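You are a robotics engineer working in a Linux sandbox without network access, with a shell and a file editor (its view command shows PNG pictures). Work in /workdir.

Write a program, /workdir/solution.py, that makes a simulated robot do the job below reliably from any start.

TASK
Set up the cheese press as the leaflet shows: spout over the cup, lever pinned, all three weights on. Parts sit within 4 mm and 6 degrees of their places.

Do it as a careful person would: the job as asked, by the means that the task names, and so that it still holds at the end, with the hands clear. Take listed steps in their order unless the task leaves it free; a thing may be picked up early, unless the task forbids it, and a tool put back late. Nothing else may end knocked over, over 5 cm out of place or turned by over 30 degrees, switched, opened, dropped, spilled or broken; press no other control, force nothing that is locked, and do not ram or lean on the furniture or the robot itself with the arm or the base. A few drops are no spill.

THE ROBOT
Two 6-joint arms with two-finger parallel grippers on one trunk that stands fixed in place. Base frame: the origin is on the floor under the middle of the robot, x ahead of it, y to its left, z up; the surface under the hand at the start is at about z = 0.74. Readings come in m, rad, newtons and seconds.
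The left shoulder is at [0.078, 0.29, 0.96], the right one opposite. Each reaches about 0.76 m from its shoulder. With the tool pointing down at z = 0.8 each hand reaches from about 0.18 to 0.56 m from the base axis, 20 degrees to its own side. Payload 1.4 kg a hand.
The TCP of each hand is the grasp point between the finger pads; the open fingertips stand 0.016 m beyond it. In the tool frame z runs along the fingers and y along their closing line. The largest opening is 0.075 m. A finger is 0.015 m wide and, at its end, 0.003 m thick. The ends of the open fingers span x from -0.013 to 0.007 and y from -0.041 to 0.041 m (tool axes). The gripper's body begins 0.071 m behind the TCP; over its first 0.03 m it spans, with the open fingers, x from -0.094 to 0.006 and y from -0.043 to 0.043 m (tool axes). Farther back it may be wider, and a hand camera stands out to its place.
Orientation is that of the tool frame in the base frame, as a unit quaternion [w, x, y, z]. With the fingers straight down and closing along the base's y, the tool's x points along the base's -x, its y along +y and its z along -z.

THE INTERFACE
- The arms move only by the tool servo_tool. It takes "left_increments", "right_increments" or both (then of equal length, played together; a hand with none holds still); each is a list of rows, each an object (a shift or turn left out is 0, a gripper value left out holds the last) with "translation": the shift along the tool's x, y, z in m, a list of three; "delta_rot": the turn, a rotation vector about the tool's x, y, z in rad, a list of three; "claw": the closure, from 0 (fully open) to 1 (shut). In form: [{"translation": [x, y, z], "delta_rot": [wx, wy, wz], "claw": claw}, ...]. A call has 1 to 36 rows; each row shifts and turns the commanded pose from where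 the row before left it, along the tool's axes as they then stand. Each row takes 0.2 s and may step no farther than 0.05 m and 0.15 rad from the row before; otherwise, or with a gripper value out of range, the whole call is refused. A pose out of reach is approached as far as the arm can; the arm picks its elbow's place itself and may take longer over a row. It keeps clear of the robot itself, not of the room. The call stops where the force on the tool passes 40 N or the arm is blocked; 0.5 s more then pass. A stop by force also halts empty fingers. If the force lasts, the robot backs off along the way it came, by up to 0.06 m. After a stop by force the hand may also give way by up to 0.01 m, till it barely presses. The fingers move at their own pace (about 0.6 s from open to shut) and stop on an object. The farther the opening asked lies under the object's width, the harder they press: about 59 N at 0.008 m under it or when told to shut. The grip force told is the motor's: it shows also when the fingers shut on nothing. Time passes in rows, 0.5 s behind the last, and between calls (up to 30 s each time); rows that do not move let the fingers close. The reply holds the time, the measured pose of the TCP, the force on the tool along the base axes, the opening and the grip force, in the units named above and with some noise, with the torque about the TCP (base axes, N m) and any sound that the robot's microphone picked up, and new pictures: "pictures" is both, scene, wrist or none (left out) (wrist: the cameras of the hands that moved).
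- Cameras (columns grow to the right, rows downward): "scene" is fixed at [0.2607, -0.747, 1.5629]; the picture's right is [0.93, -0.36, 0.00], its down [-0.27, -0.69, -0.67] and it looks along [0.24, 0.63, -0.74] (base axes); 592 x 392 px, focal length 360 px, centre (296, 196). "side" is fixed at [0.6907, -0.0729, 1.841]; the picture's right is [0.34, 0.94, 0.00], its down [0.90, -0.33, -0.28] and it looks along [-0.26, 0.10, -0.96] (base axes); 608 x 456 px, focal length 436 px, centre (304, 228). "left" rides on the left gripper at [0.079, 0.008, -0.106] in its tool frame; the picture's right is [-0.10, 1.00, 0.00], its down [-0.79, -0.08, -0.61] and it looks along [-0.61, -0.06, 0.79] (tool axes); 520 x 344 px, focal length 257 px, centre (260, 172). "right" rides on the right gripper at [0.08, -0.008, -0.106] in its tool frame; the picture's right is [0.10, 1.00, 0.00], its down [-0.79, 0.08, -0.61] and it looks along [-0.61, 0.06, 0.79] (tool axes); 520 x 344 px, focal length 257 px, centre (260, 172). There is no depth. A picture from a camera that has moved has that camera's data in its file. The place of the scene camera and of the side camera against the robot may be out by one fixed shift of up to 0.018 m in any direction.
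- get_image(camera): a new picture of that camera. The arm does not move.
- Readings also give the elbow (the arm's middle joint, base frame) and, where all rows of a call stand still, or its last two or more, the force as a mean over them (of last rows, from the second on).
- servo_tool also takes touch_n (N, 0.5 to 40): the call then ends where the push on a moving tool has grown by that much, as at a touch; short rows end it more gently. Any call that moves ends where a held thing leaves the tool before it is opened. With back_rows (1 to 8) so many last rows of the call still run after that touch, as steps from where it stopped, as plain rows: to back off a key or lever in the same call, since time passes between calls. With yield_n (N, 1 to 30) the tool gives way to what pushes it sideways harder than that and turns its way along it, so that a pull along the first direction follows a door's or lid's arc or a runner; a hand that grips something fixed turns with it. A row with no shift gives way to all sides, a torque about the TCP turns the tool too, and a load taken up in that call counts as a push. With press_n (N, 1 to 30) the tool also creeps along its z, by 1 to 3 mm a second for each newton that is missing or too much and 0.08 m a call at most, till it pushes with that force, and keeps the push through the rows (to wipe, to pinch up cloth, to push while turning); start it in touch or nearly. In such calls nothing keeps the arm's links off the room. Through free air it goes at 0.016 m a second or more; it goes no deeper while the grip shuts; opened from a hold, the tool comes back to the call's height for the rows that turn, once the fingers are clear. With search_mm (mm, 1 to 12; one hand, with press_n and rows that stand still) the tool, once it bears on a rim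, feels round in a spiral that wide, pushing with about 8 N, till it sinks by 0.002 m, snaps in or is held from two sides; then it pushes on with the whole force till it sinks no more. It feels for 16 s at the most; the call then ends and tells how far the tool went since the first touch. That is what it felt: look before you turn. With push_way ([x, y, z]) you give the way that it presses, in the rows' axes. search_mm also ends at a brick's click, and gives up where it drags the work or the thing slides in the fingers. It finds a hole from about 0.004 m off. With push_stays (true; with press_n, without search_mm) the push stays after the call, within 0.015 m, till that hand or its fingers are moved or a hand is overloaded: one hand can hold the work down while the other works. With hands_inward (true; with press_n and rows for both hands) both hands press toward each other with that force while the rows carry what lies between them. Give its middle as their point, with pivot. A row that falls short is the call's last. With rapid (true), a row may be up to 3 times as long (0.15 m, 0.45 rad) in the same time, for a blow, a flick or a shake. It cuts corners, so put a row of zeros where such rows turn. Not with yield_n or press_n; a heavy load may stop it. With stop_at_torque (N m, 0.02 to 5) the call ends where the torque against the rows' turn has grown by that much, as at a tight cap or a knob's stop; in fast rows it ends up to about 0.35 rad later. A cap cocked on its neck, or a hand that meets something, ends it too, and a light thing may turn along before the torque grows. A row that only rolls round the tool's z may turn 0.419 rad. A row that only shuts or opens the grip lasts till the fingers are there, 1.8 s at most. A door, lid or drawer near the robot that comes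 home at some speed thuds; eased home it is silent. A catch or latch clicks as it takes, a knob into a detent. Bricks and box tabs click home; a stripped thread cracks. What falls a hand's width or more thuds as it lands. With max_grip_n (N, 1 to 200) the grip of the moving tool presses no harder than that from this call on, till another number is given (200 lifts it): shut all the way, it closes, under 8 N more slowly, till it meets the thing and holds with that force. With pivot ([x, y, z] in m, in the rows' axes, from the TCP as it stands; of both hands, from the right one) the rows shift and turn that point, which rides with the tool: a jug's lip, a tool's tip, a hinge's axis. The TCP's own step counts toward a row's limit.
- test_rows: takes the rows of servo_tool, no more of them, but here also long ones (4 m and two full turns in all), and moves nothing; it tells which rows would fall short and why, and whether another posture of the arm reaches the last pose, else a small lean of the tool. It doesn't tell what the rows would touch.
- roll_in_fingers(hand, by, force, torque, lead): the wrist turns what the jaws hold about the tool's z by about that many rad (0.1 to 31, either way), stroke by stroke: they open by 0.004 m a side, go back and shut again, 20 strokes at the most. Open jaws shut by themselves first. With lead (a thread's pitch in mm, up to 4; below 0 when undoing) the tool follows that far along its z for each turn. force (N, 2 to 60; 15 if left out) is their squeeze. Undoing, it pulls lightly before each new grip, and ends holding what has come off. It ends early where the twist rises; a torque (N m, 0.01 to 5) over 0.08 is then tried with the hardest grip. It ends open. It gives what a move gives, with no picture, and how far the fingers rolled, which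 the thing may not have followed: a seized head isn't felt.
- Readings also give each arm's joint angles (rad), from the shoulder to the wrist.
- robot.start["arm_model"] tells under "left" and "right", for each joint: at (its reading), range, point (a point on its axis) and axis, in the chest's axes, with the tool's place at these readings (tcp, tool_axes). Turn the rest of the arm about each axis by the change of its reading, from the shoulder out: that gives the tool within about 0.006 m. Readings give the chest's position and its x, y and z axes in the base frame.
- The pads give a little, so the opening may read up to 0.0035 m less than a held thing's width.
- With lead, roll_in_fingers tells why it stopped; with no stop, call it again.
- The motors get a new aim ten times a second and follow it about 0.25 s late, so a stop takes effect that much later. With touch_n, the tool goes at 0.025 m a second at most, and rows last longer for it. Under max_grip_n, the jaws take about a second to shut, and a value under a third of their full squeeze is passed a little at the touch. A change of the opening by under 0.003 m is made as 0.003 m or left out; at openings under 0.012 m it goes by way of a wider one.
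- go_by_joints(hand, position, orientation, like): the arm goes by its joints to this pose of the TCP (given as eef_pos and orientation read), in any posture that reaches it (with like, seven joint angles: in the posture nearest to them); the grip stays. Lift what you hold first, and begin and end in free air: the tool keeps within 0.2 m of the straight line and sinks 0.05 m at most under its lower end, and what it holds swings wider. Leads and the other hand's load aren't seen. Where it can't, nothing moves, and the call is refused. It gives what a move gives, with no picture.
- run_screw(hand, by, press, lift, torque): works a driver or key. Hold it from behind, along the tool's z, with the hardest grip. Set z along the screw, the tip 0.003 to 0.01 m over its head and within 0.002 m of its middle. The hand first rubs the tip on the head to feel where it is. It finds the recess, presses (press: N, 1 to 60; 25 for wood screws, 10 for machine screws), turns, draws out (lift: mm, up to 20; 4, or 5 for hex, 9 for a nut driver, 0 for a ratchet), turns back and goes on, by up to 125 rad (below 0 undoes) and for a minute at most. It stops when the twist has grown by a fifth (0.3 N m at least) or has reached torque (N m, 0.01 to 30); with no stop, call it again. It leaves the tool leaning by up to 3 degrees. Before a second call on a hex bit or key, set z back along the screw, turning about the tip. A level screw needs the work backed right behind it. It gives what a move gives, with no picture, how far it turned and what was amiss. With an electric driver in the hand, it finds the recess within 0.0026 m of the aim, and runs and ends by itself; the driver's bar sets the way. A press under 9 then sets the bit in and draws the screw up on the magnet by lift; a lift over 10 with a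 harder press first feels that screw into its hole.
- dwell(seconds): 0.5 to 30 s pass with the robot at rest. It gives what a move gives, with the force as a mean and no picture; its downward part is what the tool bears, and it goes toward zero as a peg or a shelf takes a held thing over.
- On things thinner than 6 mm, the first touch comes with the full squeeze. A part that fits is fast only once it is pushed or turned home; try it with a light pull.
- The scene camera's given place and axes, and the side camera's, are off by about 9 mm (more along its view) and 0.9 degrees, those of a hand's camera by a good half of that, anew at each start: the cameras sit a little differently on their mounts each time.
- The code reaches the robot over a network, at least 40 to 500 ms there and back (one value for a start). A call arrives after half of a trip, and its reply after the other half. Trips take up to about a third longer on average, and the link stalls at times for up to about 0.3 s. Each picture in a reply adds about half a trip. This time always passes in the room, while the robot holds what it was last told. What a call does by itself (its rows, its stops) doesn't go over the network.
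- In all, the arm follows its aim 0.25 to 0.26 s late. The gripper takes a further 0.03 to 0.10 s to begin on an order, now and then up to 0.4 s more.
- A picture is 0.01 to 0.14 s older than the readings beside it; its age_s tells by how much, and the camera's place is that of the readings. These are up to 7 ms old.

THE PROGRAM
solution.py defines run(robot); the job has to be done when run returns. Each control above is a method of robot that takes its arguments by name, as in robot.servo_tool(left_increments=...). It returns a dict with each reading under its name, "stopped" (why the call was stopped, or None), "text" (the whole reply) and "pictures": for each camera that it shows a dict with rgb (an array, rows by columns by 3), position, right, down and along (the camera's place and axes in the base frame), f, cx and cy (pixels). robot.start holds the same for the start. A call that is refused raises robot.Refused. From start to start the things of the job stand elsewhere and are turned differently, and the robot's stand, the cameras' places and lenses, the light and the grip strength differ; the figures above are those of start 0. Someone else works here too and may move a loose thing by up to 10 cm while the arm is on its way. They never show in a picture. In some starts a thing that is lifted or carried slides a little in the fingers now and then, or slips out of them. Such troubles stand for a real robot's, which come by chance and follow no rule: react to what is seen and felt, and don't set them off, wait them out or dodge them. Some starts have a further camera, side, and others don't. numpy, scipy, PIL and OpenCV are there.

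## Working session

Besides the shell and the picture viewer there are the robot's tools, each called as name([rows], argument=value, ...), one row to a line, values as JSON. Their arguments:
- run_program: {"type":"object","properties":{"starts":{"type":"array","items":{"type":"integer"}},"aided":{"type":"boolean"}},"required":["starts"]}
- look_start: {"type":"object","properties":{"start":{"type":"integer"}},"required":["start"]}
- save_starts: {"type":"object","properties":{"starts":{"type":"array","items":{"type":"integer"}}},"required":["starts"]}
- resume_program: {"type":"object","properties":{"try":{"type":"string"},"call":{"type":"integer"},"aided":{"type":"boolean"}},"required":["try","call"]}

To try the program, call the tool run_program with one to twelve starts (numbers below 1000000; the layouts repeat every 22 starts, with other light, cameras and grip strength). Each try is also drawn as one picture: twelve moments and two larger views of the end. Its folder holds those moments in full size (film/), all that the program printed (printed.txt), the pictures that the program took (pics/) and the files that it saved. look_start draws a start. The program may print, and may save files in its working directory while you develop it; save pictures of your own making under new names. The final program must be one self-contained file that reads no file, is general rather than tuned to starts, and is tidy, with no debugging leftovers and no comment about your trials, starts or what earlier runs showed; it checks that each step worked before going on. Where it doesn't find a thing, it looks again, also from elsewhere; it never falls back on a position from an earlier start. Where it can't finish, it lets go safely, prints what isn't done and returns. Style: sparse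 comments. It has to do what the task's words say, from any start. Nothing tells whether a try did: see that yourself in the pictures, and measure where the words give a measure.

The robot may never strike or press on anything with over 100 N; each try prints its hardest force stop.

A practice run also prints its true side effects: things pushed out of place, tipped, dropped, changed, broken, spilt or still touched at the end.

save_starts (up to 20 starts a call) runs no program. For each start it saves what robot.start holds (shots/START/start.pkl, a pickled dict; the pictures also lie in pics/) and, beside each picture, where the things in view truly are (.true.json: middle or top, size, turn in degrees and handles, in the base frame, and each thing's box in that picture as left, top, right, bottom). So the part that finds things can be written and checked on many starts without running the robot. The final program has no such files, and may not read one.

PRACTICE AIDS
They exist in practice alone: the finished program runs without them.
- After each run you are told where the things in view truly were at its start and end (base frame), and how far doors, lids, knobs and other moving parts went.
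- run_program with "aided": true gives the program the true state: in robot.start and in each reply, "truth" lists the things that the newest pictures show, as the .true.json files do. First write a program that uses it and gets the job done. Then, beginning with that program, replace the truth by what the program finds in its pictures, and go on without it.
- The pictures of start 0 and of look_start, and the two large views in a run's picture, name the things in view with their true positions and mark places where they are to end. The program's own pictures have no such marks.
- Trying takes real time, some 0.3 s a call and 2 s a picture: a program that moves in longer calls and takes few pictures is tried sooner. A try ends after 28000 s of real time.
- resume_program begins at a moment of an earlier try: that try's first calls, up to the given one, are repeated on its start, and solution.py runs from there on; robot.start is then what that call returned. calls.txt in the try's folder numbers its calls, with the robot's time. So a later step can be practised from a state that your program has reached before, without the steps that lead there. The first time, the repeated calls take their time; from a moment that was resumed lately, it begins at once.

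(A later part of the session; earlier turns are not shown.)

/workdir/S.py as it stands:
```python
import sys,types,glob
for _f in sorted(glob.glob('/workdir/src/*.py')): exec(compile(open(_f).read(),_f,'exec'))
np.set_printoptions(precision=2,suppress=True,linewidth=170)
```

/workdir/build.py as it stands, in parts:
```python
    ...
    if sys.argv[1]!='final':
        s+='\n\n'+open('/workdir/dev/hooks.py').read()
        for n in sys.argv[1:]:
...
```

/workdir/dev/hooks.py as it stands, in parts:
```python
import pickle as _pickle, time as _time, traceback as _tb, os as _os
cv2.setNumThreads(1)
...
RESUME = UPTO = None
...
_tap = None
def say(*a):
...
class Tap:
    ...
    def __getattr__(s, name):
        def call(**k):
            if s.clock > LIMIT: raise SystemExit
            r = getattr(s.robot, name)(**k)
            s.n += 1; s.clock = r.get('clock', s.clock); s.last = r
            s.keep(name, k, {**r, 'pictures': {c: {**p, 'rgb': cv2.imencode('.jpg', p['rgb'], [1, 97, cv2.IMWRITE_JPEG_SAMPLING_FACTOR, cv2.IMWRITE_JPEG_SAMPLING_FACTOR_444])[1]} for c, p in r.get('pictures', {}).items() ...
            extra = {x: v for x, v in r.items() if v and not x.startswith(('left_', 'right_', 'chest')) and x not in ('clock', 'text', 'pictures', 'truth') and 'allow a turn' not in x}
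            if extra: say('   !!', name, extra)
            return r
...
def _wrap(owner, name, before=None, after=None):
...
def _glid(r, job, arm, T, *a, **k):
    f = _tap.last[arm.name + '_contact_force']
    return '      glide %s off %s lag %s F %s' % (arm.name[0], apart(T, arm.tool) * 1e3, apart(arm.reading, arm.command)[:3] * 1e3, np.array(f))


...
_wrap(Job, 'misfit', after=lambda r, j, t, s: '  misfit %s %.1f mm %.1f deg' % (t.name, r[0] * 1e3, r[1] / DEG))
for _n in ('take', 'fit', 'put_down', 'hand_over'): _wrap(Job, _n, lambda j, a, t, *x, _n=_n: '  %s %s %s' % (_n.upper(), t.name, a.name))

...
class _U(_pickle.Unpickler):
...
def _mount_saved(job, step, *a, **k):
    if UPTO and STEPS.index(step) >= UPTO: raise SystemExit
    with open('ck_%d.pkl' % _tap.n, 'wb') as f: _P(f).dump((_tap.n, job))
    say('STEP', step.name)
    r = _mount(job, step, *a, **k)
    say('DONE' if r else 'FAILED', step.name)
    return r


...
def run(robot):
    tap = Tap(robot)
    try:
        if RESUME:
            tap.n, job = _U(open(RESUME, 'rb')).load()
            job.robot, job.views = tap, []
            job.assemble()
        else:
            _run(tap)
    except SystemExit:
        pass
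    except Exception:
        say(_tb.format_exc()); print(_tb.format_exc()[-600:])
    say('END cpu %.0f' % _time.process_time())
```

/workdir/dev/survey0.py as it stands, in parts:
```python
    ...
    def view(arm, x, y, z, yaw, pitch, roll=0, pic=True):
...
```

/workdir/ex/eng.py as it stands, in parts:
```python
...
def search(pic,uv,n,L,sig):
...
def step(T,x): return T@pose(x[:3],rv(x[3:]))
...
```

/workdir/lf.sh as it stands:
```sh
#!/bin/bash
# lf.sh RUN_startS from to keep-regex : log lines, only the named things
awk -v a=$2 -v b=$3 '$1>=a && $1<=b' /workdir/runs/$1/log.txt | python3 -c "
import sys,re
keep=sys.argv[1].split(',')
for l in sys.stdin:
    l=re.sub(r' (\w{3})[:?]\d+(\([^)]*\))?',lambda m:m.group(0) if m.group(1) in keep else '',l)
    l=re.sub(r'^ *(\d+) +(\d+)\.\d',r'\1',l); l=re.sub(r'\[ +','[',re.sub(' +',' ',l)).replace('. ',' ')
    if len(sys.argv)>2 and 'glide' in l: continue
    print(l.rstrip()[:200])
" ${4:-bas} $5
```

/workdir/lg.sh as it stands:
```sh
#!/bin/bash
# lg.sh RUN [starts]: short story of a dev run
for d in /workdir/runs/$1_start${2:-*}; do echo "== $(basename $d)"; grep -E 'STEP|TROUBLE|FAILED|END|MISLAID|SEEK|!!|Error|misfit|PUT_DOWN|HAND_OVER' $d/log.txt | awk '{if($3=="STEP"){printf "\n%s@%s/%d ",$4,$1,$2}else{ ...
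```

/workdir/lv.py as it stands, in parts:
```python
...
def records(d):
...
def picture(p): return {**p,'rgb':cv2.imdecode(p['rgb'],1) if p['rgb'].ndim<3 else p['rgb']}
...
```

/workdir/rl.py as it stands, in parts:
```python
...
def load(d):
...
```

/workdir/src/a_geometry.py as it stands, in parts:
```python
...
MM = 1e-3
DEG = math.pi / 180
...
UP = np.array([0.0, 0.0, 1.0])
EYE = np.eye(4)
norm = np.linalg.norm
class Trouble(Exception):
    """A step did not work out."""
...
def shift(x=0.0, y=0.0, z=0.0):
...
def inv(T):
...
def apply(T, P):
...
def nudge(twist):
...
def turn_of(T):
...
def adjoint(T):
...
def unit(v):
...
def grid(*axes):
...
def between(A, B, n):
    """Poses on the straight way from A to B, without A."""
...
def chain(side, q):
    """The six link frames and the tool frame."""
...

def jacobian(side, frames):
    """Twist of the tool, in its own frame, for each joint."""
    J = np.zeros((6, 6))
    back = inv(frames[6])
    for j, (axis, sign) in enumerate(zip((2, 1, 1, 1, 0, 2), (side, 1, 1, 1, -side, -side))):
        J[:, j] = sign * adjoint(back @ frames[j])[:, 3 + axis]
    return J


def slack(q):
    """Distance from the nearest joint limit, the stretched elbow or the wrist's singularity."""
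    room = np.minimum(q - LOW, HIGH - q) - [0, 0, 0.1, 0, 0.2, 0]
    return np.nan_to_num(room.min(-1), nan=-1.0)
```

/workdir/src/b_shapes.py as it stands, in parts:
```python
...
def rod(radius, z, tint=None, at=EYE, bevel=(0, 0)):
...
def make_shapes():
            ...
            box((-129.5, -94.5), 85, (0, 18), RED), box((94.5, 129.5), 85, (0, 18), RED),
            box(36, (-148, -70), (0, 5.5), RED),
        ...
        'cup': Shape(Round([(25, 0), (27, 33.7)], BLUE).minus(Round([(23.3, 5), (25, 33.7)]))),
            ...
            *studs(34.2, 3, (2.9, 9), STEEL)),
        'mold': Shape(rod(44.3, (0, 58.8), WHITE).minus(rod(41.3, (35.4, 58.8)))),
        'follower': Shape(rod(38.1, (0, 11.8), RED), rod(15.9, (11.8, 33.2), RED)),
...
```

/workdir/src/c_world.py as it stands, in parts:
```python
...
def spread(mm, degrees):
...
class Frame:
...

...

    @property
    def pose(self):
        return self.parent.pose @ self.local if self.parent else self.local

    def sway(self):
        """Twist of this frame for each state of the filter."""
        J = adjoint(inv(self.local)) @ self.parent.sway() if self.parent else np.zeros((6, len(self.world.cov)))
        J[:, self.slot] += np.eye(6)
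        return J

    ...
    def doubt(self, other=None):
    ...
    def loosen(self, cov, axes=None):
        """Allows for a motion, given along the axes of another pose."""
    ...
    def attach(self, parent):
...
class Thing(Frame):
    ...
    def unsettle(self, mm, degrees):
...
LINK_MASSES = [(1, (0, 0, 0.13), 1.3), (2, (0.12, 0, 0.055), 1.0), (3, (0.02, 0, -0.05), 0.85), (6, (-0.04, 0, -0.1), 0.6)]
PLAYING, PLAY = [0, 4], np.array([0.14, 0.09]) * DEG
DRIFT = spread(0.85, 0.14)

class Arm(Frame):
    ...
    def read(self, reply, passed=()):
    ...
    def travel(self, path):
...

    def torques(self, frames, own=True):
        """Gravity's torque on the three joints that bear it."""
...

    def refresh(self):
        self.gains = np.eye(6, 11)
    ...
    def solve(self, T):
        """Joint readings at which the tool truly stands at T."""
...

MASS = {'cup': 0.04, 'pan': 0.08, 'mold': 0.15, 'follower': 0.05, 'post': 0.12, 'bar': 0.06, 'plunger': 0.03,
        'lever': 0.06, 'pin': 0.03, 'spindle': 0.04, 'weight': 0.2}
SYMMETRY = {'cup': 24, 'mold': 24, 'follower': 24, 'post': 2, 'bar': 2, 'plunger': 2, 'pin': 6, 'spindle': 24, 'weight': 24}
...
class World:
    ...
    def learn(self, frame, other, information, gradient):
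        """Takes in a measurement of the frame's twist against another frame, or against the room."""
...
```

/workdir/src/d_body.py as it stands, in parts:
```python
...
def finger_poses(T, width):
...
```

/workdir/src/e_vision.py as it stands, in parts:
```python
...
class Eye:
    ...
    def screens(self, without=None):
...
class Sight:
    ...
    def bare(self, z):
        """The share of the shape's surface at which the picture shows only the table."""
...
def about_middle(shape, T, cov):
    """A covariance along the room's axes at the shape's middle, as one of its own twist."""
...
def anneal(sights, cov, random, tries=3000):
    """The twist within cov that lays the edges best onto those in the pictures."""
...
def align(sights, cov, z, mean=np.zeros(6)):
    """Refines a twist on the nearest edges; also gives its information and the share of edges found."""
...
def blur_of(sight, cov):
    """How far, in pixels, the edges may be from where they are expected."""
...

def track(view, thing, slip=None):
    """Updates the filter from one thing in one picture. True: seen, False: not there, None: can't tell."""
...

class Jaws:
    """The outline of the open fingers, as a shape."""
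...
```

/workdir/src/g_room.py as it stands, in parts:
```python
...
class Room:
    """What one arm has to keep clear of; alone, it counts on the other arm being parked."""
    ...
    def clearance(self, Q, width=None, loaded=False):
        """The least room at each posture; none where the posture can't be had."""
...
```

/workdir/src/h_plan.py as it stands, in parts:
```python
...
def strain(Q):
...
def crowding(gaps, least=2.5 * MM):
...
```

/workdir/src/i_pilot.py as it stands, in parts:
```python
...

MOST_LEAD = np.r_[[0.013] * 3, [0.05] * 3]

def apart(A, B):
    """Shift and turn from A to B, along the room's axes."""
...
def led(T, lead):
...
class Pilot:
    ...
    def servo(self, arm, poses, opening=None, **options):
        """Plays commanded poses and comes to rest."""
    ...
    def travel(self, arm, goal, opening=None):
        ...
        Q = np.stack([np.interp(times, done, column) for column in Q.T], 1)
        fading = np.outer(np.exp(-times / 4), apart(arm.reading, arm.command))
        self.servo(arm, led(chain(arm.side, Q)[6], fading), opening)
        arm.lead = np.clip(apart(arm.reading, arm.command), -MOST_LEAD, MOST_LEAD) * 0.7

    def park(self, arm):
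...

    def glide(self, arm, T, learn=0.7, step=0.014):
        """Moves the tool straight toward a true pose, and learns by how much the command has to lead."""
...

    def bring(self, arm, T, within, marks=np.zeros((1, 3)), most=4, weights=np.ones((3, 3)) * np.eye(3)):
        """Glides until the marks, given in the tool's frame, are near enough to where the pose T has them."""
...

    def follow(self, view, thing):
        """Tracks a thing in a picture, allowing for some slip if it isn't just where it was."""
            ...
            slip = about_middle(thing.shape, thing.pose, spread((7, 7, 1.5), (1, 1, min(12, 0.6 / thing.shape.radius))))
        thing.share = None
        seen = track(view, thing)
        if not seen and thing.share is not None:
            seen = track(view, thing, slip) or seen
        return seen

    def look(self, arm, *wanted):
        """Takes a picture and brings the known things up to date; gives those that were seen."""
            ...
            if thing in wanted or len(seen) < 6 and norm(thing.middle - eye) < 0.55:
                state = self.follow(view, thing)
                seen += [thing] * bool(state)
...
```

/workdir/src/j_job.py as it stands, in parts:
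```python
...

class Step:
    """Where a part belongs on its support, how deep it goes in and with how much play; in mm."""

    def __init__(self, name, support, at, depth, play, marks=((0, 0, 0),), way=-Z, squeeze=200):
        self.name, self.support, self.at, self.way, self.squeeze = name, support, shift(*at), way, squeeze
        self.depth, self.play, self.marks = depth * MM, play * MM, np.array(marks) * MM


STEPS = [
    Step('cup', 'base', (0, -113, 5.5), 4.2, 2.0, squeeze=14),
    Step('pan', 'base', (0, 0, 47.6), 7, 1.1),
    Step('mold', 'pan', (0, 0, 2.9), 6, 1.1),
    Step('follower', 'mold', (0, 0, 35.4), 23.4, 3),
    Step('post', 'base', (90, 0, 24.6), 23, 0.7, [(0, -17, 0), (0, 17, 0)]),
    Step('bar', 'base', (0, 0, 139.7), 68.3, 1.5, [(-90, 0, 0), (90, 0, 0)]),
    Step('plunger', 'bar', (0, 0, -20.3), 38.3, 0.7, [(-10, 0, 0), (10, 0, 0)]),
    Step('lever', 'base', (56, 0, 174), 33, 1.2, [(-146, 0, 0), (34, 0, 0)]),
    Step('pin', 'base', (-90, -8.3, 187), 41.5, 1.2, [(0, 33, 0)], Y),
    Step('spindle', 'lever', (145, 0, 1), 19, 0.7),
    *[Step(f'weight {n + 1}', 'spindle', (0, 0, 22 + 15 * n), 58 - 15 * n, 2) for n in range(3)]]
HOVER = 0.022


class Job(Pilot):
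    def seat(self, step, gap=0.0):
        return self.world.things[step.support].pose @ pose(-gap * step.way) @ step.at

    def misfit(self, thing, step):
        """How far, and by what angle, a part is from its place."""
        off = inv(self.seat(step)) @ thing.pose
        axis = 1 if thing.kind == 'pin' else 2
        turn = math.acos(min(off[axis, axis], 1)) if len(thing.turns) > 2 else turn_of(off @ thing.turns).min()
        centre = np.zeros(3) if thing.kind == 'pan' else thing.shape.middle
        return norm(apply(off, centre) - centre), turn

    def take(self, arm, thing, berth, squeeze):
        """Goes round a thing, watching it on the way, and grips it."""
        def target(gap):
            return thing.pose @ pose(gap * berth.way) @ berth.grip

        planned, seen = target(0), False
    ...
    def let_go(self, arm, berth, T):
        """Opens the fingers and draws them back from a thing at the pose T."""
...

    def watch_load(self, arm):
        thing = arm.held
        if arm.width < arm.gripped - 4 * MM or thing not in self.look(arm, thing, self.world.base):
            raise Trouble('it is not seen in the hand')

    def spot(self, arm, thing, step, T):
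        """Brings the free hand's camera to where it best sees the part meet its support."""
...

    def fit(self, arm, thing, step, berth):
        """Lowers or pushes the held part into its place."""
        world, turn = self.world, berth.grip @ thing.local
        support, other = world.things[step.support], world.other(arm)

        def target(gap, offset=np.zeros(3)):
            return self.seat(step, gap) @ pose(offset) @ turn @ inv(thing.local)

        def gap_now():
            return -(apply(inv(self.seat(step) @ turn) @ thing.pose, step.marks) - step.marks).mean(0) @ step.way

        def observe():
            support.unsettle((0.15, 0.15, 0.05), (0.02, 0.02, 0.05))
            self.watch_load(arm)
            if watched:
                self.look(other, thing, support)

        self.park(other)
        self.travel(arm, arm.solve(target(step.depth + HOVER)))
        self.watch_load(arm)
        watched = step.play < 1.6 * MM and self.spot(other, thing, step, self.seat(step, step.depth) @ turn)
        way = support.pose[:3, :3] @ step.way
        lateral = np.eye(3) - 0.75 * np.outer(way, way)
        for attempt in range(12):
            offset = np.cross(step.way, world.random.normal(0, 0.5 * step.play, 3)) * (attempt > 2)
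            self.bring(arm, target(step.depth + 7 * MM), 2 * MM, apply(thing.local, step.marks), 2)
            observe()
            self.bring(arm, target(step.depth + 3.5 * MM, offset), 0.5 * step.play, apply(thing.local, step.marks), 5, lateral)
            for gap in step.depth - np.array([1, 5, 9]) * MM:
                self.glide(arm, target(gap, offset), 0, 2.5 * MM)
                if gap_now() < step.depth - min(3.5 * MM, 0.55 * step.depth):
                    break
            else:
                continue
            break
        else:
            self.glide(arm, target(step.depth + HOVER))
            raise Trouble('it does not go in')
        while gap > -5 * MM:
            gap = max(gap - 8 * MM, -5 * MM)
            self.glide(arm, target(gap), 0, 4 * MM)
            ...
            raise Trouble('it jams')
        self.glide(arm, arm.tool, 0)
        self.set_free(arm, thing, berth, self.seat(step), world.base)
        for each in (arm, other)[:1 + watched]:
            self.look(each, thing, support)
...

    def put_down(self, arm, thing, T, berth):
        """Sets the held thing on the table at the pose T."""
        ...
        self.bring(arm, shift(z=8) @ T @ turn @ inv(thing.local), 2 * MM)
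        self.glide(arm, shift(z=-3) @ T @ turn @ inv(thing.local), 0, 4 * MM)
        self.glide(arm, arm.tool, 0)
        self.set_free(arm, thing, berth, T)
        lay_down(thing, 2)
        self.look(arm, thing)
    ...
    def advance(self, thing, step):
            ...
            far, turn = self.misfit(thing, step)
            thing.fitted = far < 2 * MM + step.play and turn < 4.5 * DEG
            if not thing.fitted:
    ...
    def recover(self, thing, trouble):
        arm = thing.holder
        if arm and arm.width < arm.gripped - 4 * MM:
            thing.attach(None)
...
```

```bash
cd /workdir
python - <<'E'
def sub(f,*pairs):
    s=open('src/'+f).read()
    for a,b in zip(pairs[::2],pairs[1::2]):
        assert s.count(a)==1,(f,a,s.count(a)); s=s.replace(a,b)
    open('src/'+f,'w').write(s)
open('ed.py','w').write('''def sub(f,*pairs):
    f=f if '/' in f else '/workdir/src/'+f
    s=open(f).read()
    for a,b in zip(pairs[::2],pairs[1::2]):
        assert s.count(a)==1,(f,a,s.count(a)); s=s.replace(a,b)
    open(f,'w').write(s)
def cut(f,a,b,new):
    f=f if '/' in f else '/workdir/src/'+f
    s=open(f).read(); assert s.count(a)==1,(f,a,s.count(a)); i=s.index(a); j=s.index(b,i) if b else len(s)
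    open(f,'w').write(s[:i]+new+s[j:])
''')
from ed import *
cut('a_geometry.py','def jacobian','def slack','''def hinges(side):
    return zip((2, 1, 1, 1, 0, 2), (side, 1, 1, 1, -side, -side))


def jacobian(side, frames):
    """Twist of the tool, in its own frame, for each joint."""
    back = inv(frames[6])
    return np.stack([sign * adjoint(back @ T)[:, 3 + axis] for T, (axis, sign) in zip(frames, hinges(side))], 1)


def twisting(side, frames, force, point, link=6):
    """The torque that a force at a point of some link puts on each joint."""
    at = frames[link][..., :3, :] @ np.r_[point, 1]
    return np.stack([(j <= link) * sign * (np.cross(at - T[..., :3, 3], force) * T[..., :3, axis]).sum(-1)
                     for j, (T, (axis, sign)) in enumerate(zip(frames, hinges(side)))], -1)


''')
cut('c_world.py','    def torques(self','    def refresh','''    def load(self, frames):
        """The torques that bear the held thing."""
        if not self.held:
            return np.zeros(6)
        return twisting(self.side, frames, 9.81 * MASS[self.held.kind] * UP, apply(self.held.local, self.held.shape.centre))

    def torques(self, frames):
        """Gravity's torque on the three joints that bear most of it."""
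        own = sum(twisting(self.side, frames, -9.81 * mass * UP, at, link) for link, at, mass in LINK_MASSES)
        return (own - self.load(frames))[1:4]

    def aim(self, q, force=np.zeros(3), point=np.zeros(3)):
        """The pose to command so that the soft joints come to q, bear the load and push with a force."""
        frames = chain(self.side, q)
        return chain(self.side, q + (self.load(frames) + twisting(self.side, frames, force, point)) / STIFFNESS)[6]

''')
sub('c_world.py',"DRIFT = spread(0.85, 0.14)","STIFFNESS = np.array([80, 80, 80, 10, 10, 10])\nDRIFT = spread(0.85, 0.14)",
"""{'cup': 0.04, 'pan': 0.08, 'mold': 0.15, 'follower': 0.05, 'post': 0.12, 'bar': 0.06, 'plunger': 0.03,
        'lever': 0.06, 'pin': 0.03, 'spindle': 0.04, 'weight': 0.2}""","""{'cup': 0.02, 'pan': 0.08, 'mold': 0.14, 'follower': 0.05, 'post': 0.09, 'bar': 0.09, 'plunger': 0.02,
        'lever': 0.05, 'pin': 0.04, 'spindle': 0.04, 'weight': 0.2}""")
sub('b_shapes.py',"rod(41.3, (35.4, 58.8))","rod(41.3, (37.3, 58.8))")
cut('e_vision.py','def track(','class Jaws','''Match = namedtuple('Match', 'share bare information gradient')


def match(view, thing, cov):
    """How a thing fits a picture near where it is expected; None if too little of it is in view."""
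    sight, z = view.sight(thing.shape, thing.pose, view.screens(thing)), np.zeros(6)
    if sight.weight.sum() < 40:
        return None
    if blur_of(sight, cov) > 1.3:
        z = anneal([sight], cov, view.world.random)
        moved = view.sight(thing.shape, thing.pose @ nudge(z), sight.screens[:-1])
        if moved.weight.sum() < 40:
            return None
        sight.rows, sight.weight = moved.rows, moved.weight
    z, information, gradient, share = align([sight], cov, z)
    return Match(share, sight.bare(z) > (0.3 if thing.kind == 'pan' else 0.06), information, gradient)


def track(view, thing, slip=None, content=0.35):
    """Updates the filter from one thing in one picture. True: seen, False: not there, None: can't tell."""
    camera = view.arm.camera
    view.pose, view.fingers = camera.pose, finger_poses(view.arm.tool, view.arm.width)
    cov = thing.doubt(camera)
    best, thing.share = match(view, thing, cov), 0.0
    if best and slip is not None and (best.bare or best.share < content):
        for scale in (0.3, 1):
            other = match(view, thing, cov + scale * slip)
            if other and not other.bare and other.share > max(0.48, 0 if best.bare else best.share + 0.08):
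                thing.loosen(scale * slip)
                best = other
    if best:
        thing.share = best.share
    if not best or best.bare or best.share < 0.35:
        return False if best and best.bare else None
    floor = about_middle(thing.shape, thing.pose, spread(2.5, 1) if thing.kind in ('rack', 'leaflet') else spread(0.15, 0.06))
    damping = np.linalg.inv(np.eye(6) + best.information @ floor)
    view.world.learn(thing, camera, damping @ best.information, damping @ best.gradient)
    return True


''')
sub('i_pilot.py',"""        fading = np.outer(np.exp(-times / 4), apart(arm.reading, arm.command))
        self.servo(arm, led(chain(arm.side, Q)[6], fading), opening)
        arm.lead = np.clip(apart(arm.reading, arm.command), -MOST_LEAD, MOST_LEAD) * 0.7
""","""        fading = np.outer(np.exp(-times / 4), apart(arm.aim(arm.q), arm.command))
        self.servo(arm, led(arm.aim(Q), fading), opening)
        arm.lead = np.clip(apart(arm.aim(arm.q), arm.command), -MOST_LEAD, MOST_LEAD) * 0.7
""","np.r_[[0.013] * 3, [0.05] * 3]","np.r_[[0.016] * 3, [0.06] * 3]",
"""        thing.share = None
        seen = track(view, thing)
        if not seen and thing.share is not None:
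            seen = track(view, thing, slip) or seen
        return seen
""","""        return track(view, thing, slip, 0.78 if closely else 0.35)
""","def follow(self, view, thing):","def follow(self, view, thing, closely):","self.follow(view, thing)","self.follow(view, thing, thing in wanted)")
cut('i_pilot.py','    def glide(','    def bring','''    def shove(self, arm, moves, point=np.zeros(3), step=0.004):
        """Moves the tool straight through true poses, at each of which it pushes with a force at a point."""
        poses = [arm.command]
        for T, force in moves:
            q = arm.solve(T)
            if slack(q) < -0.04:
                raise Trouble('out of reach')
            aim = led(arm.aim(q, force, point), arm.lead)
            change = apart(poses[-1], aim)
            poses += list(between(poses[-1], aim, 1 + int(max(norm(change[:3]) / step, norm(change[3:]) / 0.06))))
        self.servo(arm, poses[1:])

    def glide(self, arm, T, learn=0.7, step=0.014):
        """Moves the tool straight toward a true pose, and learns by how much the command has to lead."""
        self.shove(arm, [(T, np.zeros(3))], step=step)
        arm.lead = np.clip(arm.lead + learn * (apart(arm.aim(arm.q), arm.command) - arm.lead), -MOST_LEAD, MOST_LEAD)

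''')
cut('j_job.py','class Step:','    def misfit','''class Step:
    """Where a part belongs on its support, how deep it goes in and with how much play; in mm and degrees."""

    def __init__(self, name, support, at, depth, play, marks=((0, 0, 0),), way=-Z, lean=0, watched=False, squeeze=200):
        self.name, self.support, self.at, self.way = name, support, shift(*at), way
        self.depth, self.play, self.marks = depth * MM, play * MM, np.array(marks) * MM
        self.lean, self.watched, self.squeeze = lean * DEG, watched, squeeze


STEPS = [
    Step('cup', 'base', (0, -113, 5.5), 4.2, 2.0, squeeze=14),
    Step('pan', 'base', (0, 0, 48), 7, 1.3),
    Step('mold', 'pan', (0, 0, 4.5), 4.5, 1.3),
    Step('follower', 'mold', (0, 0, 37.3), 21.5, 2),
    Step('post', 'base', (90, 0, 26), 22, 1.5, [(0, -17, 0), (0, 17, 0)], lean=6.5, watched=True),
    Step('bar', 'base', (0, 0, 140), 68, 1.5, [(-90, 0, 0), (90, 0, 0)], watched=True),
    Step('plunger', 'bar', (0, 0, -16.5), 34.5, 1.5, [(-10, 0, 0), (10, 0, 0)], lean=6.5),
    Step('lever', 'base', (56, 0, 177), 31, 1.5, [(-146, 0, 0), (34, 0, 0)], watched=True),
    Step('pin', 'base', (-90, -8.3, 187), 41.5, 1.2, [(0, 33, 0)], Y),
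    Step('spindle', 'lever', (145, 0, 1), 19, 1.2, lean=9, watched=True),
    *[Step(f'weight {n + 1}', 'spindle', (0, 0, 22 + 15 * n), 58 - 15 * n, 1.8) for n in range(3)]]
HOVER = 0.022


class Fit:
    """A held part on its way into its place."""

    def __init__(self, job, thing, step, berth):
        self.job, self.thing, self.step, self.arm = job, thing, step, thing.holder
        self.turn, self.axes = berth.grip @ thing.local, job.seat(step)[:3, :3]
        self.turn = thing.turns[turn_of(inv(self.turn) @ thing.turns).argmin()]
        self.way = self.axes @ step.way

    def target(self, gap, offset=EYE):
        return self.job.seat(self.step, gap) @ offset @ self.turn @ inv(self.thing.local)

    @property
    def marks(self):
        return apply(self.thing.local @ inv(self.turn), self.step.marks)

    @property
    def gap(self):
        return -(apply(inv(self.job.seat(self.step)) @ self.arm.tool, self.marks) - self.step.marks).mean(0) @ self.step.way

    def line_up(self, gap, within, most, offset=EYE):
        self.job.bring(self.arm, self.target(gap, offset), within, self.marks, most, np.eye(3) - 0.75 * np.outer(self.way, self.way))

    def shove(self, *moves):
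        self.job.shove(self.arm, moves, self.marks.mean(0))

    def tip_in(self):
        """Leans the part so that a corner dips into the hole, and slides it against the far walls."""
        depth, arm = self.step.depth, self.arm
        sides = unit(grid((-1, 1), (-1, 1), (0,)))
        leans = nudge(np.c_[0 * sides, np.cross(Z, sides) * self.step.lean])
        Q = arm.solve(self.target(depth, leans))
        k = np.argmin(np.minimum(strain(Q) + crowding(Room(arm).clearance(Q)), 50) + arm.world.random.random(4))
        start = pose(-sides[k] * (1.8 * MM + 0.1 * np.abs(self.step.marks).max())) @ leans[k]
        self.line_up(depth + 6 * MM, MM, 4, start)
        self.shove((self.target(depth - 4 * MM, start), 0 * self.way), (self.target(depth - 2 * MM, start), 2 * self.way))
        self.shove((self.target(depth - 2 * MM, leans[k]), 2 * self.way + 4 * self.axes @ sides[k]),
                   (self.target(depth - 5 * MM, between(EYE, leans[k], 2)[0]), 3 * self.way))
        return self.gap < depth - 3 * MM

    def sink(self):
        """Moves the part home, pushing and rocking where it sticks; tells whether it got there."""
        stalls, around = 0, unit(np.cross(self.way, self.axes[:, 0]))
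        for _ in range(30):
            before = self.gap
            if stalls < 2 and before > 2.5 * MM:
                gap = max(before - 11 * MM, min(before - 6 * MM, 3 * MM), -2 * MM)
                self.job.glide(self.arm, self.target(gap), 0.6, 4 * MM)
            else:
                rocking = [2.5 * (math.cos(a) * around + math.sin(a) * self.axes[:, 0]) for a in np.arange(6) * 1.257]
                push = self.way * max(1.5, 2 * stalls - 1.5)
                self.shove(*[(self.target(before - 2 * MM), push + more) for more in rocking * (stalls > 2) + [0]])
                if self.gap < 2.5 * MM:
                    return True
            stalls = 0 if before - self.gap > 1.5 * MM else stalls + 1
            if stalls > 4:
                break
        return False


class Job(Pilot):
    def seat(self, step, gap=0.0):
        T = self.world.things[step.support].pose @ pose(-gap * step.way) @ step.at
        if step.support in ('pan', 'mold'):
            T = pose(np.r_[self.world.base.pose[:2, 3] - T[:2, 3], 0] / 2) @ T
        return T

''')
cut('j_job.py','    def fit(self','    def put_down','''    def fit(self, arm, thing, step, berth):
        """Lowers or pushes the held part into its place."""
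        world, fit = self.world, Fit(self, thing, step, berth)
        support, other, watched = world.things[step.support], world.other(arm), False

        def observe():
            support.unsettle((0.15, 0.15, 0.05), (0.02, 0.02, 0.05))
            self.watch_load(arm, support)
            if watched:
                self.look(other, thing, support)

        self.travel(arm, arm.solve(fit.target(step.depth + HOVER)))
        self.watch_load(arm, support)
        for attempt in range(4):
            if step.watched or attempt:
                watched |= self.spot(other, thing, step, self.seat(step, step.depth) @ fit.turn)
            fit.line_up(step.depth + 9 * MM, 2 * MM, 2)
            observe()
            lead = arm.lead
            if not step.lean:
                fit.line_up(step.depth + 4 * MM, 0.5 * step.play, 5)
            home = (not step.lean or fit.tip_in()) and fit.sink()
            arm.lead = lead
            self.glide(arm, arm.tool, 0)
            observe()
            if fit.gap < 3 * MM or fit.gap < step.depth - 3 * MM and fit.sink():
                break
            arm.lead = lead
            self.glide(arm, fit.target(step.depth + HOVER), 0.3, 0.008)
        else:
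            raise Trouble('it does not go in')
        arm.lead = lead
        self.set_free(arm, thing, berth, self.seat(step), world.base)
        for each in (arm, other)[:1 + watched]:
            self.look(each, thing, support)

    def set_free(self, arm, thing, berth, T, parent=None):
        arm.held = None
        self.glide(arm, arm.tool, 0)
        thing.attach(parent)
        thing.unsettle(1, 1.5)
        self.let_go(arm, berth, T)

''')
sub('j_job.py',"""        self.glide(arm, arm.tool, 0)
        self.set_free(arm, thing, berth, T)
""","""        self.set_free(arm, thing, berth, T)
""","shift(z=-3) @ T @ turn","shift(z=-6) @ T @ turn","home = (not step.lean or fit.tip_in()) and fit.sink()","if not step.lean or fit.tip_in():\n                fit.sink()",
"""    def watch_load(self, arm):
        thing = arm.held
        if arm.width < arm.gripped - 4 * MM or thing not in self.look(arm, thing, self.world.base):
""","""    def watch_load(self, arm, *others):
        thing = arm.held
        if arm.emptied or thing not in self.look(arm, thing, self.world.base, *others):
""","if arm and arm.width < arm.gripped - 4 * MM:","if arm and arm.emptied:",
"thing.fitted = far < 2 * MM + step.play and turn < 4.5 * DEG","thing.fitted = far < 3.5 * MM + 4 * MM * (thing.kind == 'lever') and turn < 4.5 * DEG")
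sub('c_world.py',"""    @property
    def pose(self):
        return self.tool
""","""    @property
    def emptied(self):
        return self.width < max(self.gripped - 6 * MM, self.gripped / 2)

    @property
    def pose(self):
        return self.tool
""")
sub('/workdir/dev/hooks.py',"with open('ck_%d.pkl' % _tap.n, 'wb')","with open('ck_%d_%.2f.pkl' % (_tap.n, _tap.clock), 'wb')",
"""        if RESUME:
            tap.n, job = _U(open(RESUME, 'rb')).load()
""","""        if robot.start['clock'] > 0:
            import glob
            found = [p for p in glob.glob('/workdir/runs/*_start%s/ck_*_*.pkl' % re.search(r'start(\\d+)', _os.getcwd()).group(1)) if abs(float(p[:-4].split('_')[-1]) - robot.start['clock']) < 0.06]
            say('resume', robot.start['clock'], found)
            tap.n, job = _U(open(RESUME or sorted(found)[0], 'rb')).load()
            tap.clock = robot.start['clock']
""","import pickle as _pickle,","import re, resource, pickle as _pickle,",
"say('END cpu %.0f' % _time.process_time())","say('END cpu %.0f mem %d' % (_time.process_time(), resource.getrusage(0).ru_maxrss / 1e3))",
"for _n in ('take',","""_wrap(Fit, 'shove', after=lambda r, f, *m: '      shove %s gap %.1f off %s F %s' % (m[-1][1], f.gap * 1e3, apart(f.target(f.gap), f.arm.tool)[[0, 1, 3, 4, 5]] * 1e3, np.array(_tap.last[f.arm.name + '_contact_force'])))
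for _n in ('sink', 'tip_in'): _wrap(Fit, _n, after=lambda r, f, _n=_n: '    %s %s gap %.1f' % (_n, r, f.gap * 1e3))
for _n in ('take',""","apart(arm.reading, arm.command)[:3] * 1e3","arm.lead[:3] * 1e3","off %s lag %s","off %s lead %s")
E
export OMP_NUM_THREADS=1 OPENBLAS_NUM_THREADS=1; python build.py dev LIMIT=900; cat > t_smoke.py <<'E'
from lv import *
r=next(records('009_start0'))[3]; w=World(r); a=w.right; print(a.rest, a.torques(chain(1,a.home)), jacobian(1,chain(1,a.home)).T@np.r_[chain(1,a.home)[6][2,:3],0,0,0], twisting(1,chain(1,a.home),UP,np.zeros(3)))
print(a.aim(np.array([a.q,a.home])).shape)
E
python t_smoke.py; git log >/dev/null 2>&1 || (git init -q . && printf 'runs\nshots\nv\nex\npics\nstart0\n__pycache__\n' > .gitignore); git add -A >/dev/null; git -c user.name=a -c user.email=a@b commit -qm "force feed-forward, tip-in" ; echo ok
```

```text
2205 lines
[6.83 4.97 0.12] [5.15 5.04 0.33] [ 0.   -0.25 -0.25  0.    0.01 -0.  ] [ 0.   -0.25 -0.25  0.    0.01  0.  ]
(2, 4, 4)
okbash: git: command not found
bash: git: command not found
bash: git: command not found
```

```bash
cd /workdir; export OMP_NUM_THREADS=1 OPENBLAS_NUM_THREADS=1; python build.py dev LIMIT=880 UPTO=9 RESUME='"/workdir/runs/009_start0/ck_408.pkl"'
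```

```text
2209 lines
```

resume_program(try="009_start0", call=408, aided=true)

```text
start 0: the program ran to its end; ended at 883 s after 164 calls; force stops 1, the hardest at 43 N; side effects: press pin is still touched; picture: runs/010_start0/film.png
truly, at the start (base frame, m): cheese press base middle [0.456, 0.08, 0.844], turned -93.0 degrees; whey cup middle [0.269, 0.141, 0.757], turned 34.0 degrees; drip pan middle [0.362, 0.351, 0.75], turned -96.0 degrees; curd mold middle [0.565, 0.394, 0.77], turned -19.0 degrees; follower middle [0.263, -0.025, 0.757], turned -35.0 degrees; guide post middle [0.659, -0.431, 0.831], turned -35.0 degrees; cross bar middle [0.355, -0.249, 0.749], turned -84.0 degrees; plunger middle [0.581, -0.417, 0.78], turned 13.0 degrees; press lever middle [0.431, -0.242, 0.75], turned -86.0 degrees; pivot pin middle [0.259, 0.057, 0.749], turned -86.0 degrees; weight spindle middle [0.568, -0.108, 0.78], turned 150.0 degrees; iron weight middle [0.252, -0.152, 0.748], turned -16.0 degrees; iron weight middle [0.267, -0.25, 0.748], turned -92.0 degrees; iron weight middle [0.281, -0.43, 0.748], turned -65.0 degrees
truly, at the end (base frame, m): cheese press base middle [0.467, 0.082, 0.844], turned -98.0 degrees; whey cup middle [0.384, 0.094, 0.763], turned 56.0 degrees; drip pan middle [0.479, 0.079, 0.798], turned -98.0 degrees; curd mold middle [0.499, 0.077, 0.822], turned -62.0 degrees; follower middle [0.5, 0.076, 0.847], turned -11.0 degrees; guide post middle [0.485, -0.012, 0.857], turned 82.0 degrees; cross bar middle [0.497, 0.077, 0.889], turned -98.0 degrees; plunger middle [0.498, 0.078, 0.904], turned 82.0 degrees; press lever middle [0.49, 0.021, 0.925], turned -98.0 degrees; pivot pin middle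 [0.47, 0.168, 0.926], turned 91.0 degrees; weight spindle middle [0.568, -0.108, 0.78], turned 150.0 degrees; iron weight middle [0.252, -0.152, 0.748], turned -16.0 degrees; iron weight middle [0.267, -0.25, 0.748], turned -92.0 degrees; iron weight middle [0.281, -0.43, 0.748], turned -65.0 degrees; leaflet middle [0.776, -0.06, 0.873], turned -86.0 degrees
```

```bash
cd /workdir; W=900 ./lg.sh 010; ./lf.sh 010_start0 408 520 plu,lev,pin | grep -v 'glide' | cut -c1-130
```

```text
== 010_start0

plunger@408/572 |441 misfit plunger 0.8 mm 2.2 deg
lever@441/626 |475 misfit lever 1.3 mm 2.9 deg
pin@475/671 |485 HAND_OVER pin right|495 !! servo_tool {'heard': 'thud'}|498 !! servo_tool {'stopped': 'stopped in row 8 (right hand): the force o|498 TROUBLE pin: stopped in row 8 (right hand): the force on the tool pas|499 !! servo_tool {'stops so far': '1, the hardest at 43 N'}|500 !! servo_tool {'stops so far': '1, the hardest at 43 N'}|500 TROUBLE pin: it is not seen in the hand|500 SEEK pin|501 !! servo_tool {'stops so far': '1, the hardest at 43 N'}|502 !! servo_tool {'stops so far': '1, the hardest at 43 N'}|504 !! servo_tool {'stops so far': '1, the hardest at 43 N'}|505 !! servo_tool {'stops so far': '1, the hardest at 43 N'}|507 !! servo_tool {'stops so far': '1, the hardest at 43 N'}|508 !! servo_tool {'stops so far': '1, the hardest at 43 N'}|510 !! servo_tool {'stops so far': '1, the hardest at 43 N'}|511 !! servo_tool {'stops so far': '1, the hardest at 43 N'}|513 !! servo

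408 STEP plunger
408 plan plunger: fit cost 1.1 right (0.585 -0.429 0.806) pitch 60
409 travel left (0.291 0.434 1.028) pitch 10
409 TAKE plunger right
411 travel right (0.590 -0.428 0.866) pitch 60
412 look r plu:88(4.3 -12.7 0.1)
414 look r plu:97(4.3 -12.6 0.1)
418 grip right 0.0 -> 21.1 mm 59 N
420 look r plu:90(4.1 -13.3 2.0)
420 plan plunger: fit cost 0.0 right (0.586 -0.428 0.845) pitch 60
420 FIT plunger right
421 travel right (0.491 0.067 0.980) pitch 59
422 look r plu:93(5.8 -9.8 1.1)
424 look r plu:90(6.2 -10.0 0.6)
429 shove [0 -0 -2.] gap 33.8 off [2.6 -3.9 88.3 77.1 0.4] F [1 1.2 1.8]
430 shove [0 -0 -3.] gap 23.8 off [3.7 -4.4 52.3 59.2 0.6] F [0.5 -0.4 -0.6]
430 tip_in True gap 23.8
435 shove [0 -0 -1.5] gap 0.7 off [0.3 0.2 -0 -5.7 2.5] F [2.6 3.6 3.3]
435 sink True gap 0.7
437 look r plu:89(5.5 -9.8 0.7)
439 grip right 53.1 -> 53.1 mm 0 N
441 look r plu:80(5.1 -9.5 0.0)
441 misfit plunger 0.8 mm 2.2 deg
441 DONE plunger
441 STEP lever
441 plan lever: fit cost 3.5 right (0.441 -0.349 0.762) pitch 30
441 TAKE lever right
442 travel right (0.443 -0.349 0.820) pitch 29
443 look r lev:94(3.5 -11.3 -0.4)
445 look r lev:87(3.5 -11.4 -0.4)
448 grip right 0.0 -> 13.5 mm 59 N
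450 look r lev:86(4.0 -12.6 -3.6)
450 plan lever: fit cost 1.5 right (0.441 -0.349 0.801) pitch 30
450 FIT lever right
451 travel right (0.482 -0.087 0.992) pitch 31
452 look r lev:86(4.1 -11.8 5.9)
453 travel left (0.460 0.137 1.120) pitch 40
455 look r lev:81(4.3 -12.0 5.4)
456 look l lev:87(4.2 -10.7 0.2)
467 shove [-0 -0 -1.5] gap 0.1 off [0.9 -0.4 -1.9 -2.8 2.3] F [-1.4 0.2 1.8]
467 sink True gap 0.1
469 look r lev:78(3.9 -11.7 -1.4)
470 look l lev:90(3.9 -10.5 -2.3)
472 grip right 45.5 -> 45.5 mm 0 N
474 look r lev:85(3.3 -8.2 0.1)
475 look l lev:84(3.4 -9.0 1.0)
475 misfit lever 1.3 mm 2.9 deg
475 DONE lever
475 STEP pin
475 plan pin: relay cost 5.6 right (0.240 0.043 0.759) pitch 15
476 travel left (0.292 0.435 1.029) pitch 10
476 TAKE pin right
477 travel right (0.245 0.044 0.817) pitch 15
478 look r pin:70(2.5 -10.9 -0.6)
480 look r pin:56(2.7 -10.9 -0.7)
483 grip right 0.0 -> 19.8 mm 59 N
485 look r pin:76(2.7 -10.0 -0.1)
485 plan pin: handover cost 6.2 right (0.238 0.045 0.797) pitch 16
485 HAND_OVER pin right
486 travel right (0.383 -0.080 0.976) pitch 27
487 look r lev:87(3.5 -9.5 -0.1) pin:69(4.9 -9.5 -0.2)
487 TAKE pin left
488 travel left (0.348 -0.022 0.989) pitch 73
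489 look l lev:88(3.7 -9.6 -0.3) pin:51(2.6 -9.2 1.4)
491 look l plu:66(4.7 -9.1 -0.5) lev:89(3.7 -9.7 -0.4) pin:52(1.2 -8.4 1.5)
494 grip left 0.0 -> 22.4 mm 59 N
495 !! servo_tool {'heard': 'thud'}
495 grip right 43.8 -> 43.9 mm 0 N
496 grip right 43.8 -> 43.6 mm 0 N
498 !! servo_tool {'stopped': 'stopped in row 8 (right hand): the force on the tool passed its limit at 43 N (the readings are fro
498 TROUBLE pin: stopped in row 8 (right hand): the force on the tool passed its limit at 43 N (the readings are from after the st
498 plan pin: fit cost 0.3 left (0.375 -0.066 0.973) pitch 70
499 !! servo_tool {'stops so far': '1, the hardest at 43 N'}
499 travel right (0.308 -0.466 1.039) pitch 16
499 FIT pin left
500 !! servo_tool {'stops so far': '1, the hardest at 43 N'}
500 travel left (0.413 0.103 0.982) pitch 73
500 TROUBLE pin: it is not seen in the hand
500 SEEK pin
501 !! servo_tool {'stops so far': '1, the hardest at 43 N'}
501 travel left (0.343 0.395 1.012) pitch 22
502 !! servo_tool {'stops so far': '1, the hardest at 43 N'}
502 travel right (0.361 -0.396 1.003) pitch 11
503 look r
503 find pin False [449.3 93.6 974.3] tilt 55 0.53/0.51 0.44/0.44 0.43/0.39
504 !! servo_tool {'stops so far': '1, the hardest at 43 N'}
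504 travel right (0.306 -0.465 1.035) pitch 16
505 !! servo_tool {'stops so far': '1, the hardest at 43 N'}
505 travel left (0.336 0.272 0.985) pitch 15
506 look l lev:87(3.8 -9.8 -0.5)
506 find pin False [449.3 93.6 974.3] tilt 55 0.82/0.69 0.70/0.45 0.62/0.39
507 !! servo_tool {'stops so far': '1, the hardest at 43 N'}
507 travel left (0.339 0.401 1.011) pitch 20
508 !! servo_tool {'stops so far': '1, the hardest at 43 N'}
508 travel right (0.304 -0.547 1.010) pitch 24
509 look r
509 find pin False [449.3 93.6 974.3] tilt 55 0.81/0.68 0.78/0.68 0.67/0.44
510 !! servo_tool {'stops so far': '1, the hardest at 43 N'}
510 travel right (0.304 -0.468 1.037) pitch 16
511 !! servo_tool {'stops so far': '1, the hardest at 43 N'}
511 travel left (0.417 0.463 0.982) pitch 24
512 look l
512 find pin False [449.3 93.6 974.3] tilt 55 0.69/0.20 0.67/0.14 0.66/0.17
513 !! servo_tool {'stops so far': '1, the hardest at 43 N'}
513 travel left (0.296 0.393 0.959) pitch 12
514 look l lev:81(3.9 -9.8 -0.5)
514 find pin False [449.3 93.6 974.3] tilt 55 0.74/0.13 0.74/0.12 0.69/0.06
515 !! servo_tool {'stops so far': '1, the hardest at 43 N'}
515 travel left (0.335 0.400 1.013) pitch 20
516 !! servo_tool {'stops so far': '1, the hardest at 43 N'}
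516 travel right (0.412 -0.283 1.002) pitch 32
517 look r lev:91(3.9 -9.9 -0.4)
517 find pin False [449.4 93.4 974.4] tilt 55 0.75/0.13 0.73/0.16 0.69/0.15
518 !! servo_tool {'stops so far': '1, the hardest at 43 N'}
518 travel left (0.326 0.409 1.014) pitch 18
519 !! servo_tool {'stops so far': '1, the hardest at 43 N'}
519 travel right (0.212 -0.082 0.973) pitch 14
520 look r lev:87(4.0 -9.9 -0.4)
520 find pin False [449.4 93.4 974.4] tilt 55 0.73/0.15 0.73/0.10 0.69/0.22
```

```bash
cd /workdir; export OMP_NUM_THREADS=1 OPENBLAS_NUM_THREADS=1; sed -i "s/and 'allow a turn' not in x}/and 'allow a turn' not in x and not x.startswith('stop') or x == 'stopped' and v}/" dev/hooks.py; python lv.py 010_start0 485,487,489,491 b; ./lf.sh 010_start0 486 498 pin | cut -c1-130;  ./lf.sh 010_start0 535 600 pin,lev | grep -v '!!' | cut -c1-130
```

```text
486 travel right (0.383 -0.080 0.976) pitch 27
487 look r pin:69(4.9 -9.5 -0.2)
487 TAKE pin left
488 travel left (0.348 -0.022 0.989) pitch 73
489 look l pin:51(2.6 -9.2 1.4)
490 glide l off [-0.9 0.7 -2.7 4.4 1 -4.7] lead [0.5 -2 0.3] F [0.3 2.1 -0.4]
491 look l pin:52(1.2 -8.4 1.5)
492 glide l off [-0.7 1 1 0.8 -2.5 -6.1] lead [1 -2.7 -0.5] F [-0.5 1.1 0.1]
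493 glide l off [-0.3 0.6 0.3 -4.4 5.3 -0.3] lead [1.4 -3.1 -0.8] F [-1.7 2.8 -0.5]
494 grip left 0.0 -> 22.4 mm 59 N
495 !! servo_tool {'heard': 'thud'}
495 grip right 43.8 -> 43.9 mm 0 N
496 grip right 43.8 -> 43.6 mm 0 N
497 glide r off [0.5 -0.9 -18.3 -45.1 45.6 -31.2] lead [1.2 0.1 14.6] F [1.1 3.8 -3.7]
498 !! servo_tool {'stopped': 'stopped in row 8 (right hand): the force on the tool passed its limit at 43 N (the readings are fro
498 TROUBLE pin: stopped in row 8 (right hand): the force on the tool passed its limit at 43 N (the readings are from after the st
498 plan pin: fit cost 0.3 left (0.375 -0.066 0.973) pitch 70
535 glide r off [5.2 1.5 -0.1 -1.6 2.6 4.1] lead [-16 14.9 -1.5] F [-0.8 -0.2 0.4]
536 grip right 0.0 -> 19.8 mm 59 N
537 glide r off [0.4 2.1 -6.2 0.4 6.1 -0.9] lead [-16 14 1.5] F [0.5 -0.7 -0.7]
538 look r pin:67(8.9 -9.9 -7.7)
538 plan pin: fit cost 3.3 right (0.413 -0.253 0.799) pitch 1
539 travel left (0.321 0.413 1.015) pitch 16
539 FIT pin right
541 travel right (0.395 0.137 0.916) pitch 58
542 look r pin:64(0.4 -3.7 -5.8)
543 glide r off [-6.4 -0.1 -6.5 -17 -15.5 22 ] lead [6.4 7.4 15.5] F [-2.4 -1.1 -0.7]
544 glide r off [-3.1 1.4 -1.6 -7.2 -5.5 9.5] lead [8.2 6.8 16 ] F [-1.4 -0.9 -0.6]
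545 look r lev:98(4.1 -9.9 -0.5) pin:63(-0.4 -2.6 -5.9)
546 glide r off [-1 0.3 -1.1 -1.1 -1.6 1 ] lead [8.9 6.5 16 ] F [-1.8 -1.2 -0.8]
547 glide r off [-0.7 0.1 -1 -0.5 -2 0.5] lead [9.4 6.5 16 ] F [-0.7 -1.2 -0.4]
548 glide r off [-0.4 0.4 -1.5 1 0.3 2.6] lead [9.6 6.2 16 ] F [-1.6 -0.7 -0.7]
549 glide r off [-0.4 0.3 -1.4 0.5 0.6 2.6] lead [9.9 5.9 16 ] F [-1.5 -0.2 0.1]
550 glide r off [-0.4 0.3 -1.4 0.6 0.5 2.6] lead [10.2 5.7 16 ] F [-0.8 -1.1 -1.1]
551 glide r off [-7.5 4.1 -3.4 3.4 23.3 18.1] lead [15.7 2.5 16 ] F [-3.2 -0.2 -0.9]
552 glide r off [-2.3 3.2 -4.9 1.6 9.8 18.5] lead [16 0.6 16 ] F [-3.9 -2.8 -1.1]
553 glide r off [-7.5 2.7 -4.1 -2.7 15.2 27.6] lead [16 -0.9 16 ] F [-4.4 -1.2 -0.2]
554 glide r off [-10.2 2.4 -4.3 -0 14.1 37.4] lead [16 -2.2 16 ] F [-4.1 -0.6 0.4]
555 glide r off [-10.2 2 -4.4 -4.7 7.7 41.1] lead [16 -3.3 16 ] F [-1.9 1.2 -2 ]
556 shove [2.5 -0.1 -0 ] gap 31.4 off [0.3 0.7 4.8 -18.8 27.3] F [-0.4 3.7 -2.1]
558 shove [4.5 -0.3 -0 ] gap 24.7 off [-0.3 -1.7 1.9 -34.7 6.1] F [-5 0.3 -2.1]
559 glide r off [-11.4 0.6 -3.1 -2.1 4.8 42.2] lead [16 -3.6 16 ] F [-5.2 -2 0.4]
560 glide r off [-10.3 0.5 -3.2 -2.2 4.9 42.2] lead [16 -3.8 16 ] F [-4.5 -0.5 0 ]
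561 shove [2.5 -0.1 -0 ] gap 25.3 off [0.3 0.1 1.5 -20.3 29.2] F [-2.3 2 -1.4]
563 shove [4.5 -0.3 -0 ] gap 20.2 off [-0.2 -1 1.9 -32.4 6.7] F [-4 1.7 -1.3]
564 glide r off [-11.7 0 -3.5 -2.8 -1.1 46.6] lead [16 -3.7 16 ] F [-6.8 -2.4 -0.3]
565 glide r off [-10.4 -0 -3.3 -1.9 -1.2 46.2] lead [16 -3.6 16 ] F [-5.6 -1.4 0.1]
566 shove [2.5 -0.1 -0 ] gap 21.3 off [0.3 -0.1 3.1 -24.4 29.9] F [-0.9 2.4 -1.1]
568 shove [4.5 -0.3 -0 ] gap 15.8 off [-0.3 -1 -3 -33.8 4 ] F [-4.2 2.3 -2.1]
569 glide r off [-11.8 1.5 -5.2 -6.3 1.7 42.8] lead [16 -4.4 16 ] F [-3.7 0 0.6]
570 glide r off [-10.3 1.3 -5 -4.9 0.1 42.6] lead [16 -5.1 16 ] F [-3 1.4 -0.1]
571 shove [2.5 -0.1 -0 ] gap 16.6 off [0.3 0.4 4.6 -24.2 32.5] F [-2.6 2.5 -1.3]
572 END cpu 22 mem 291
```

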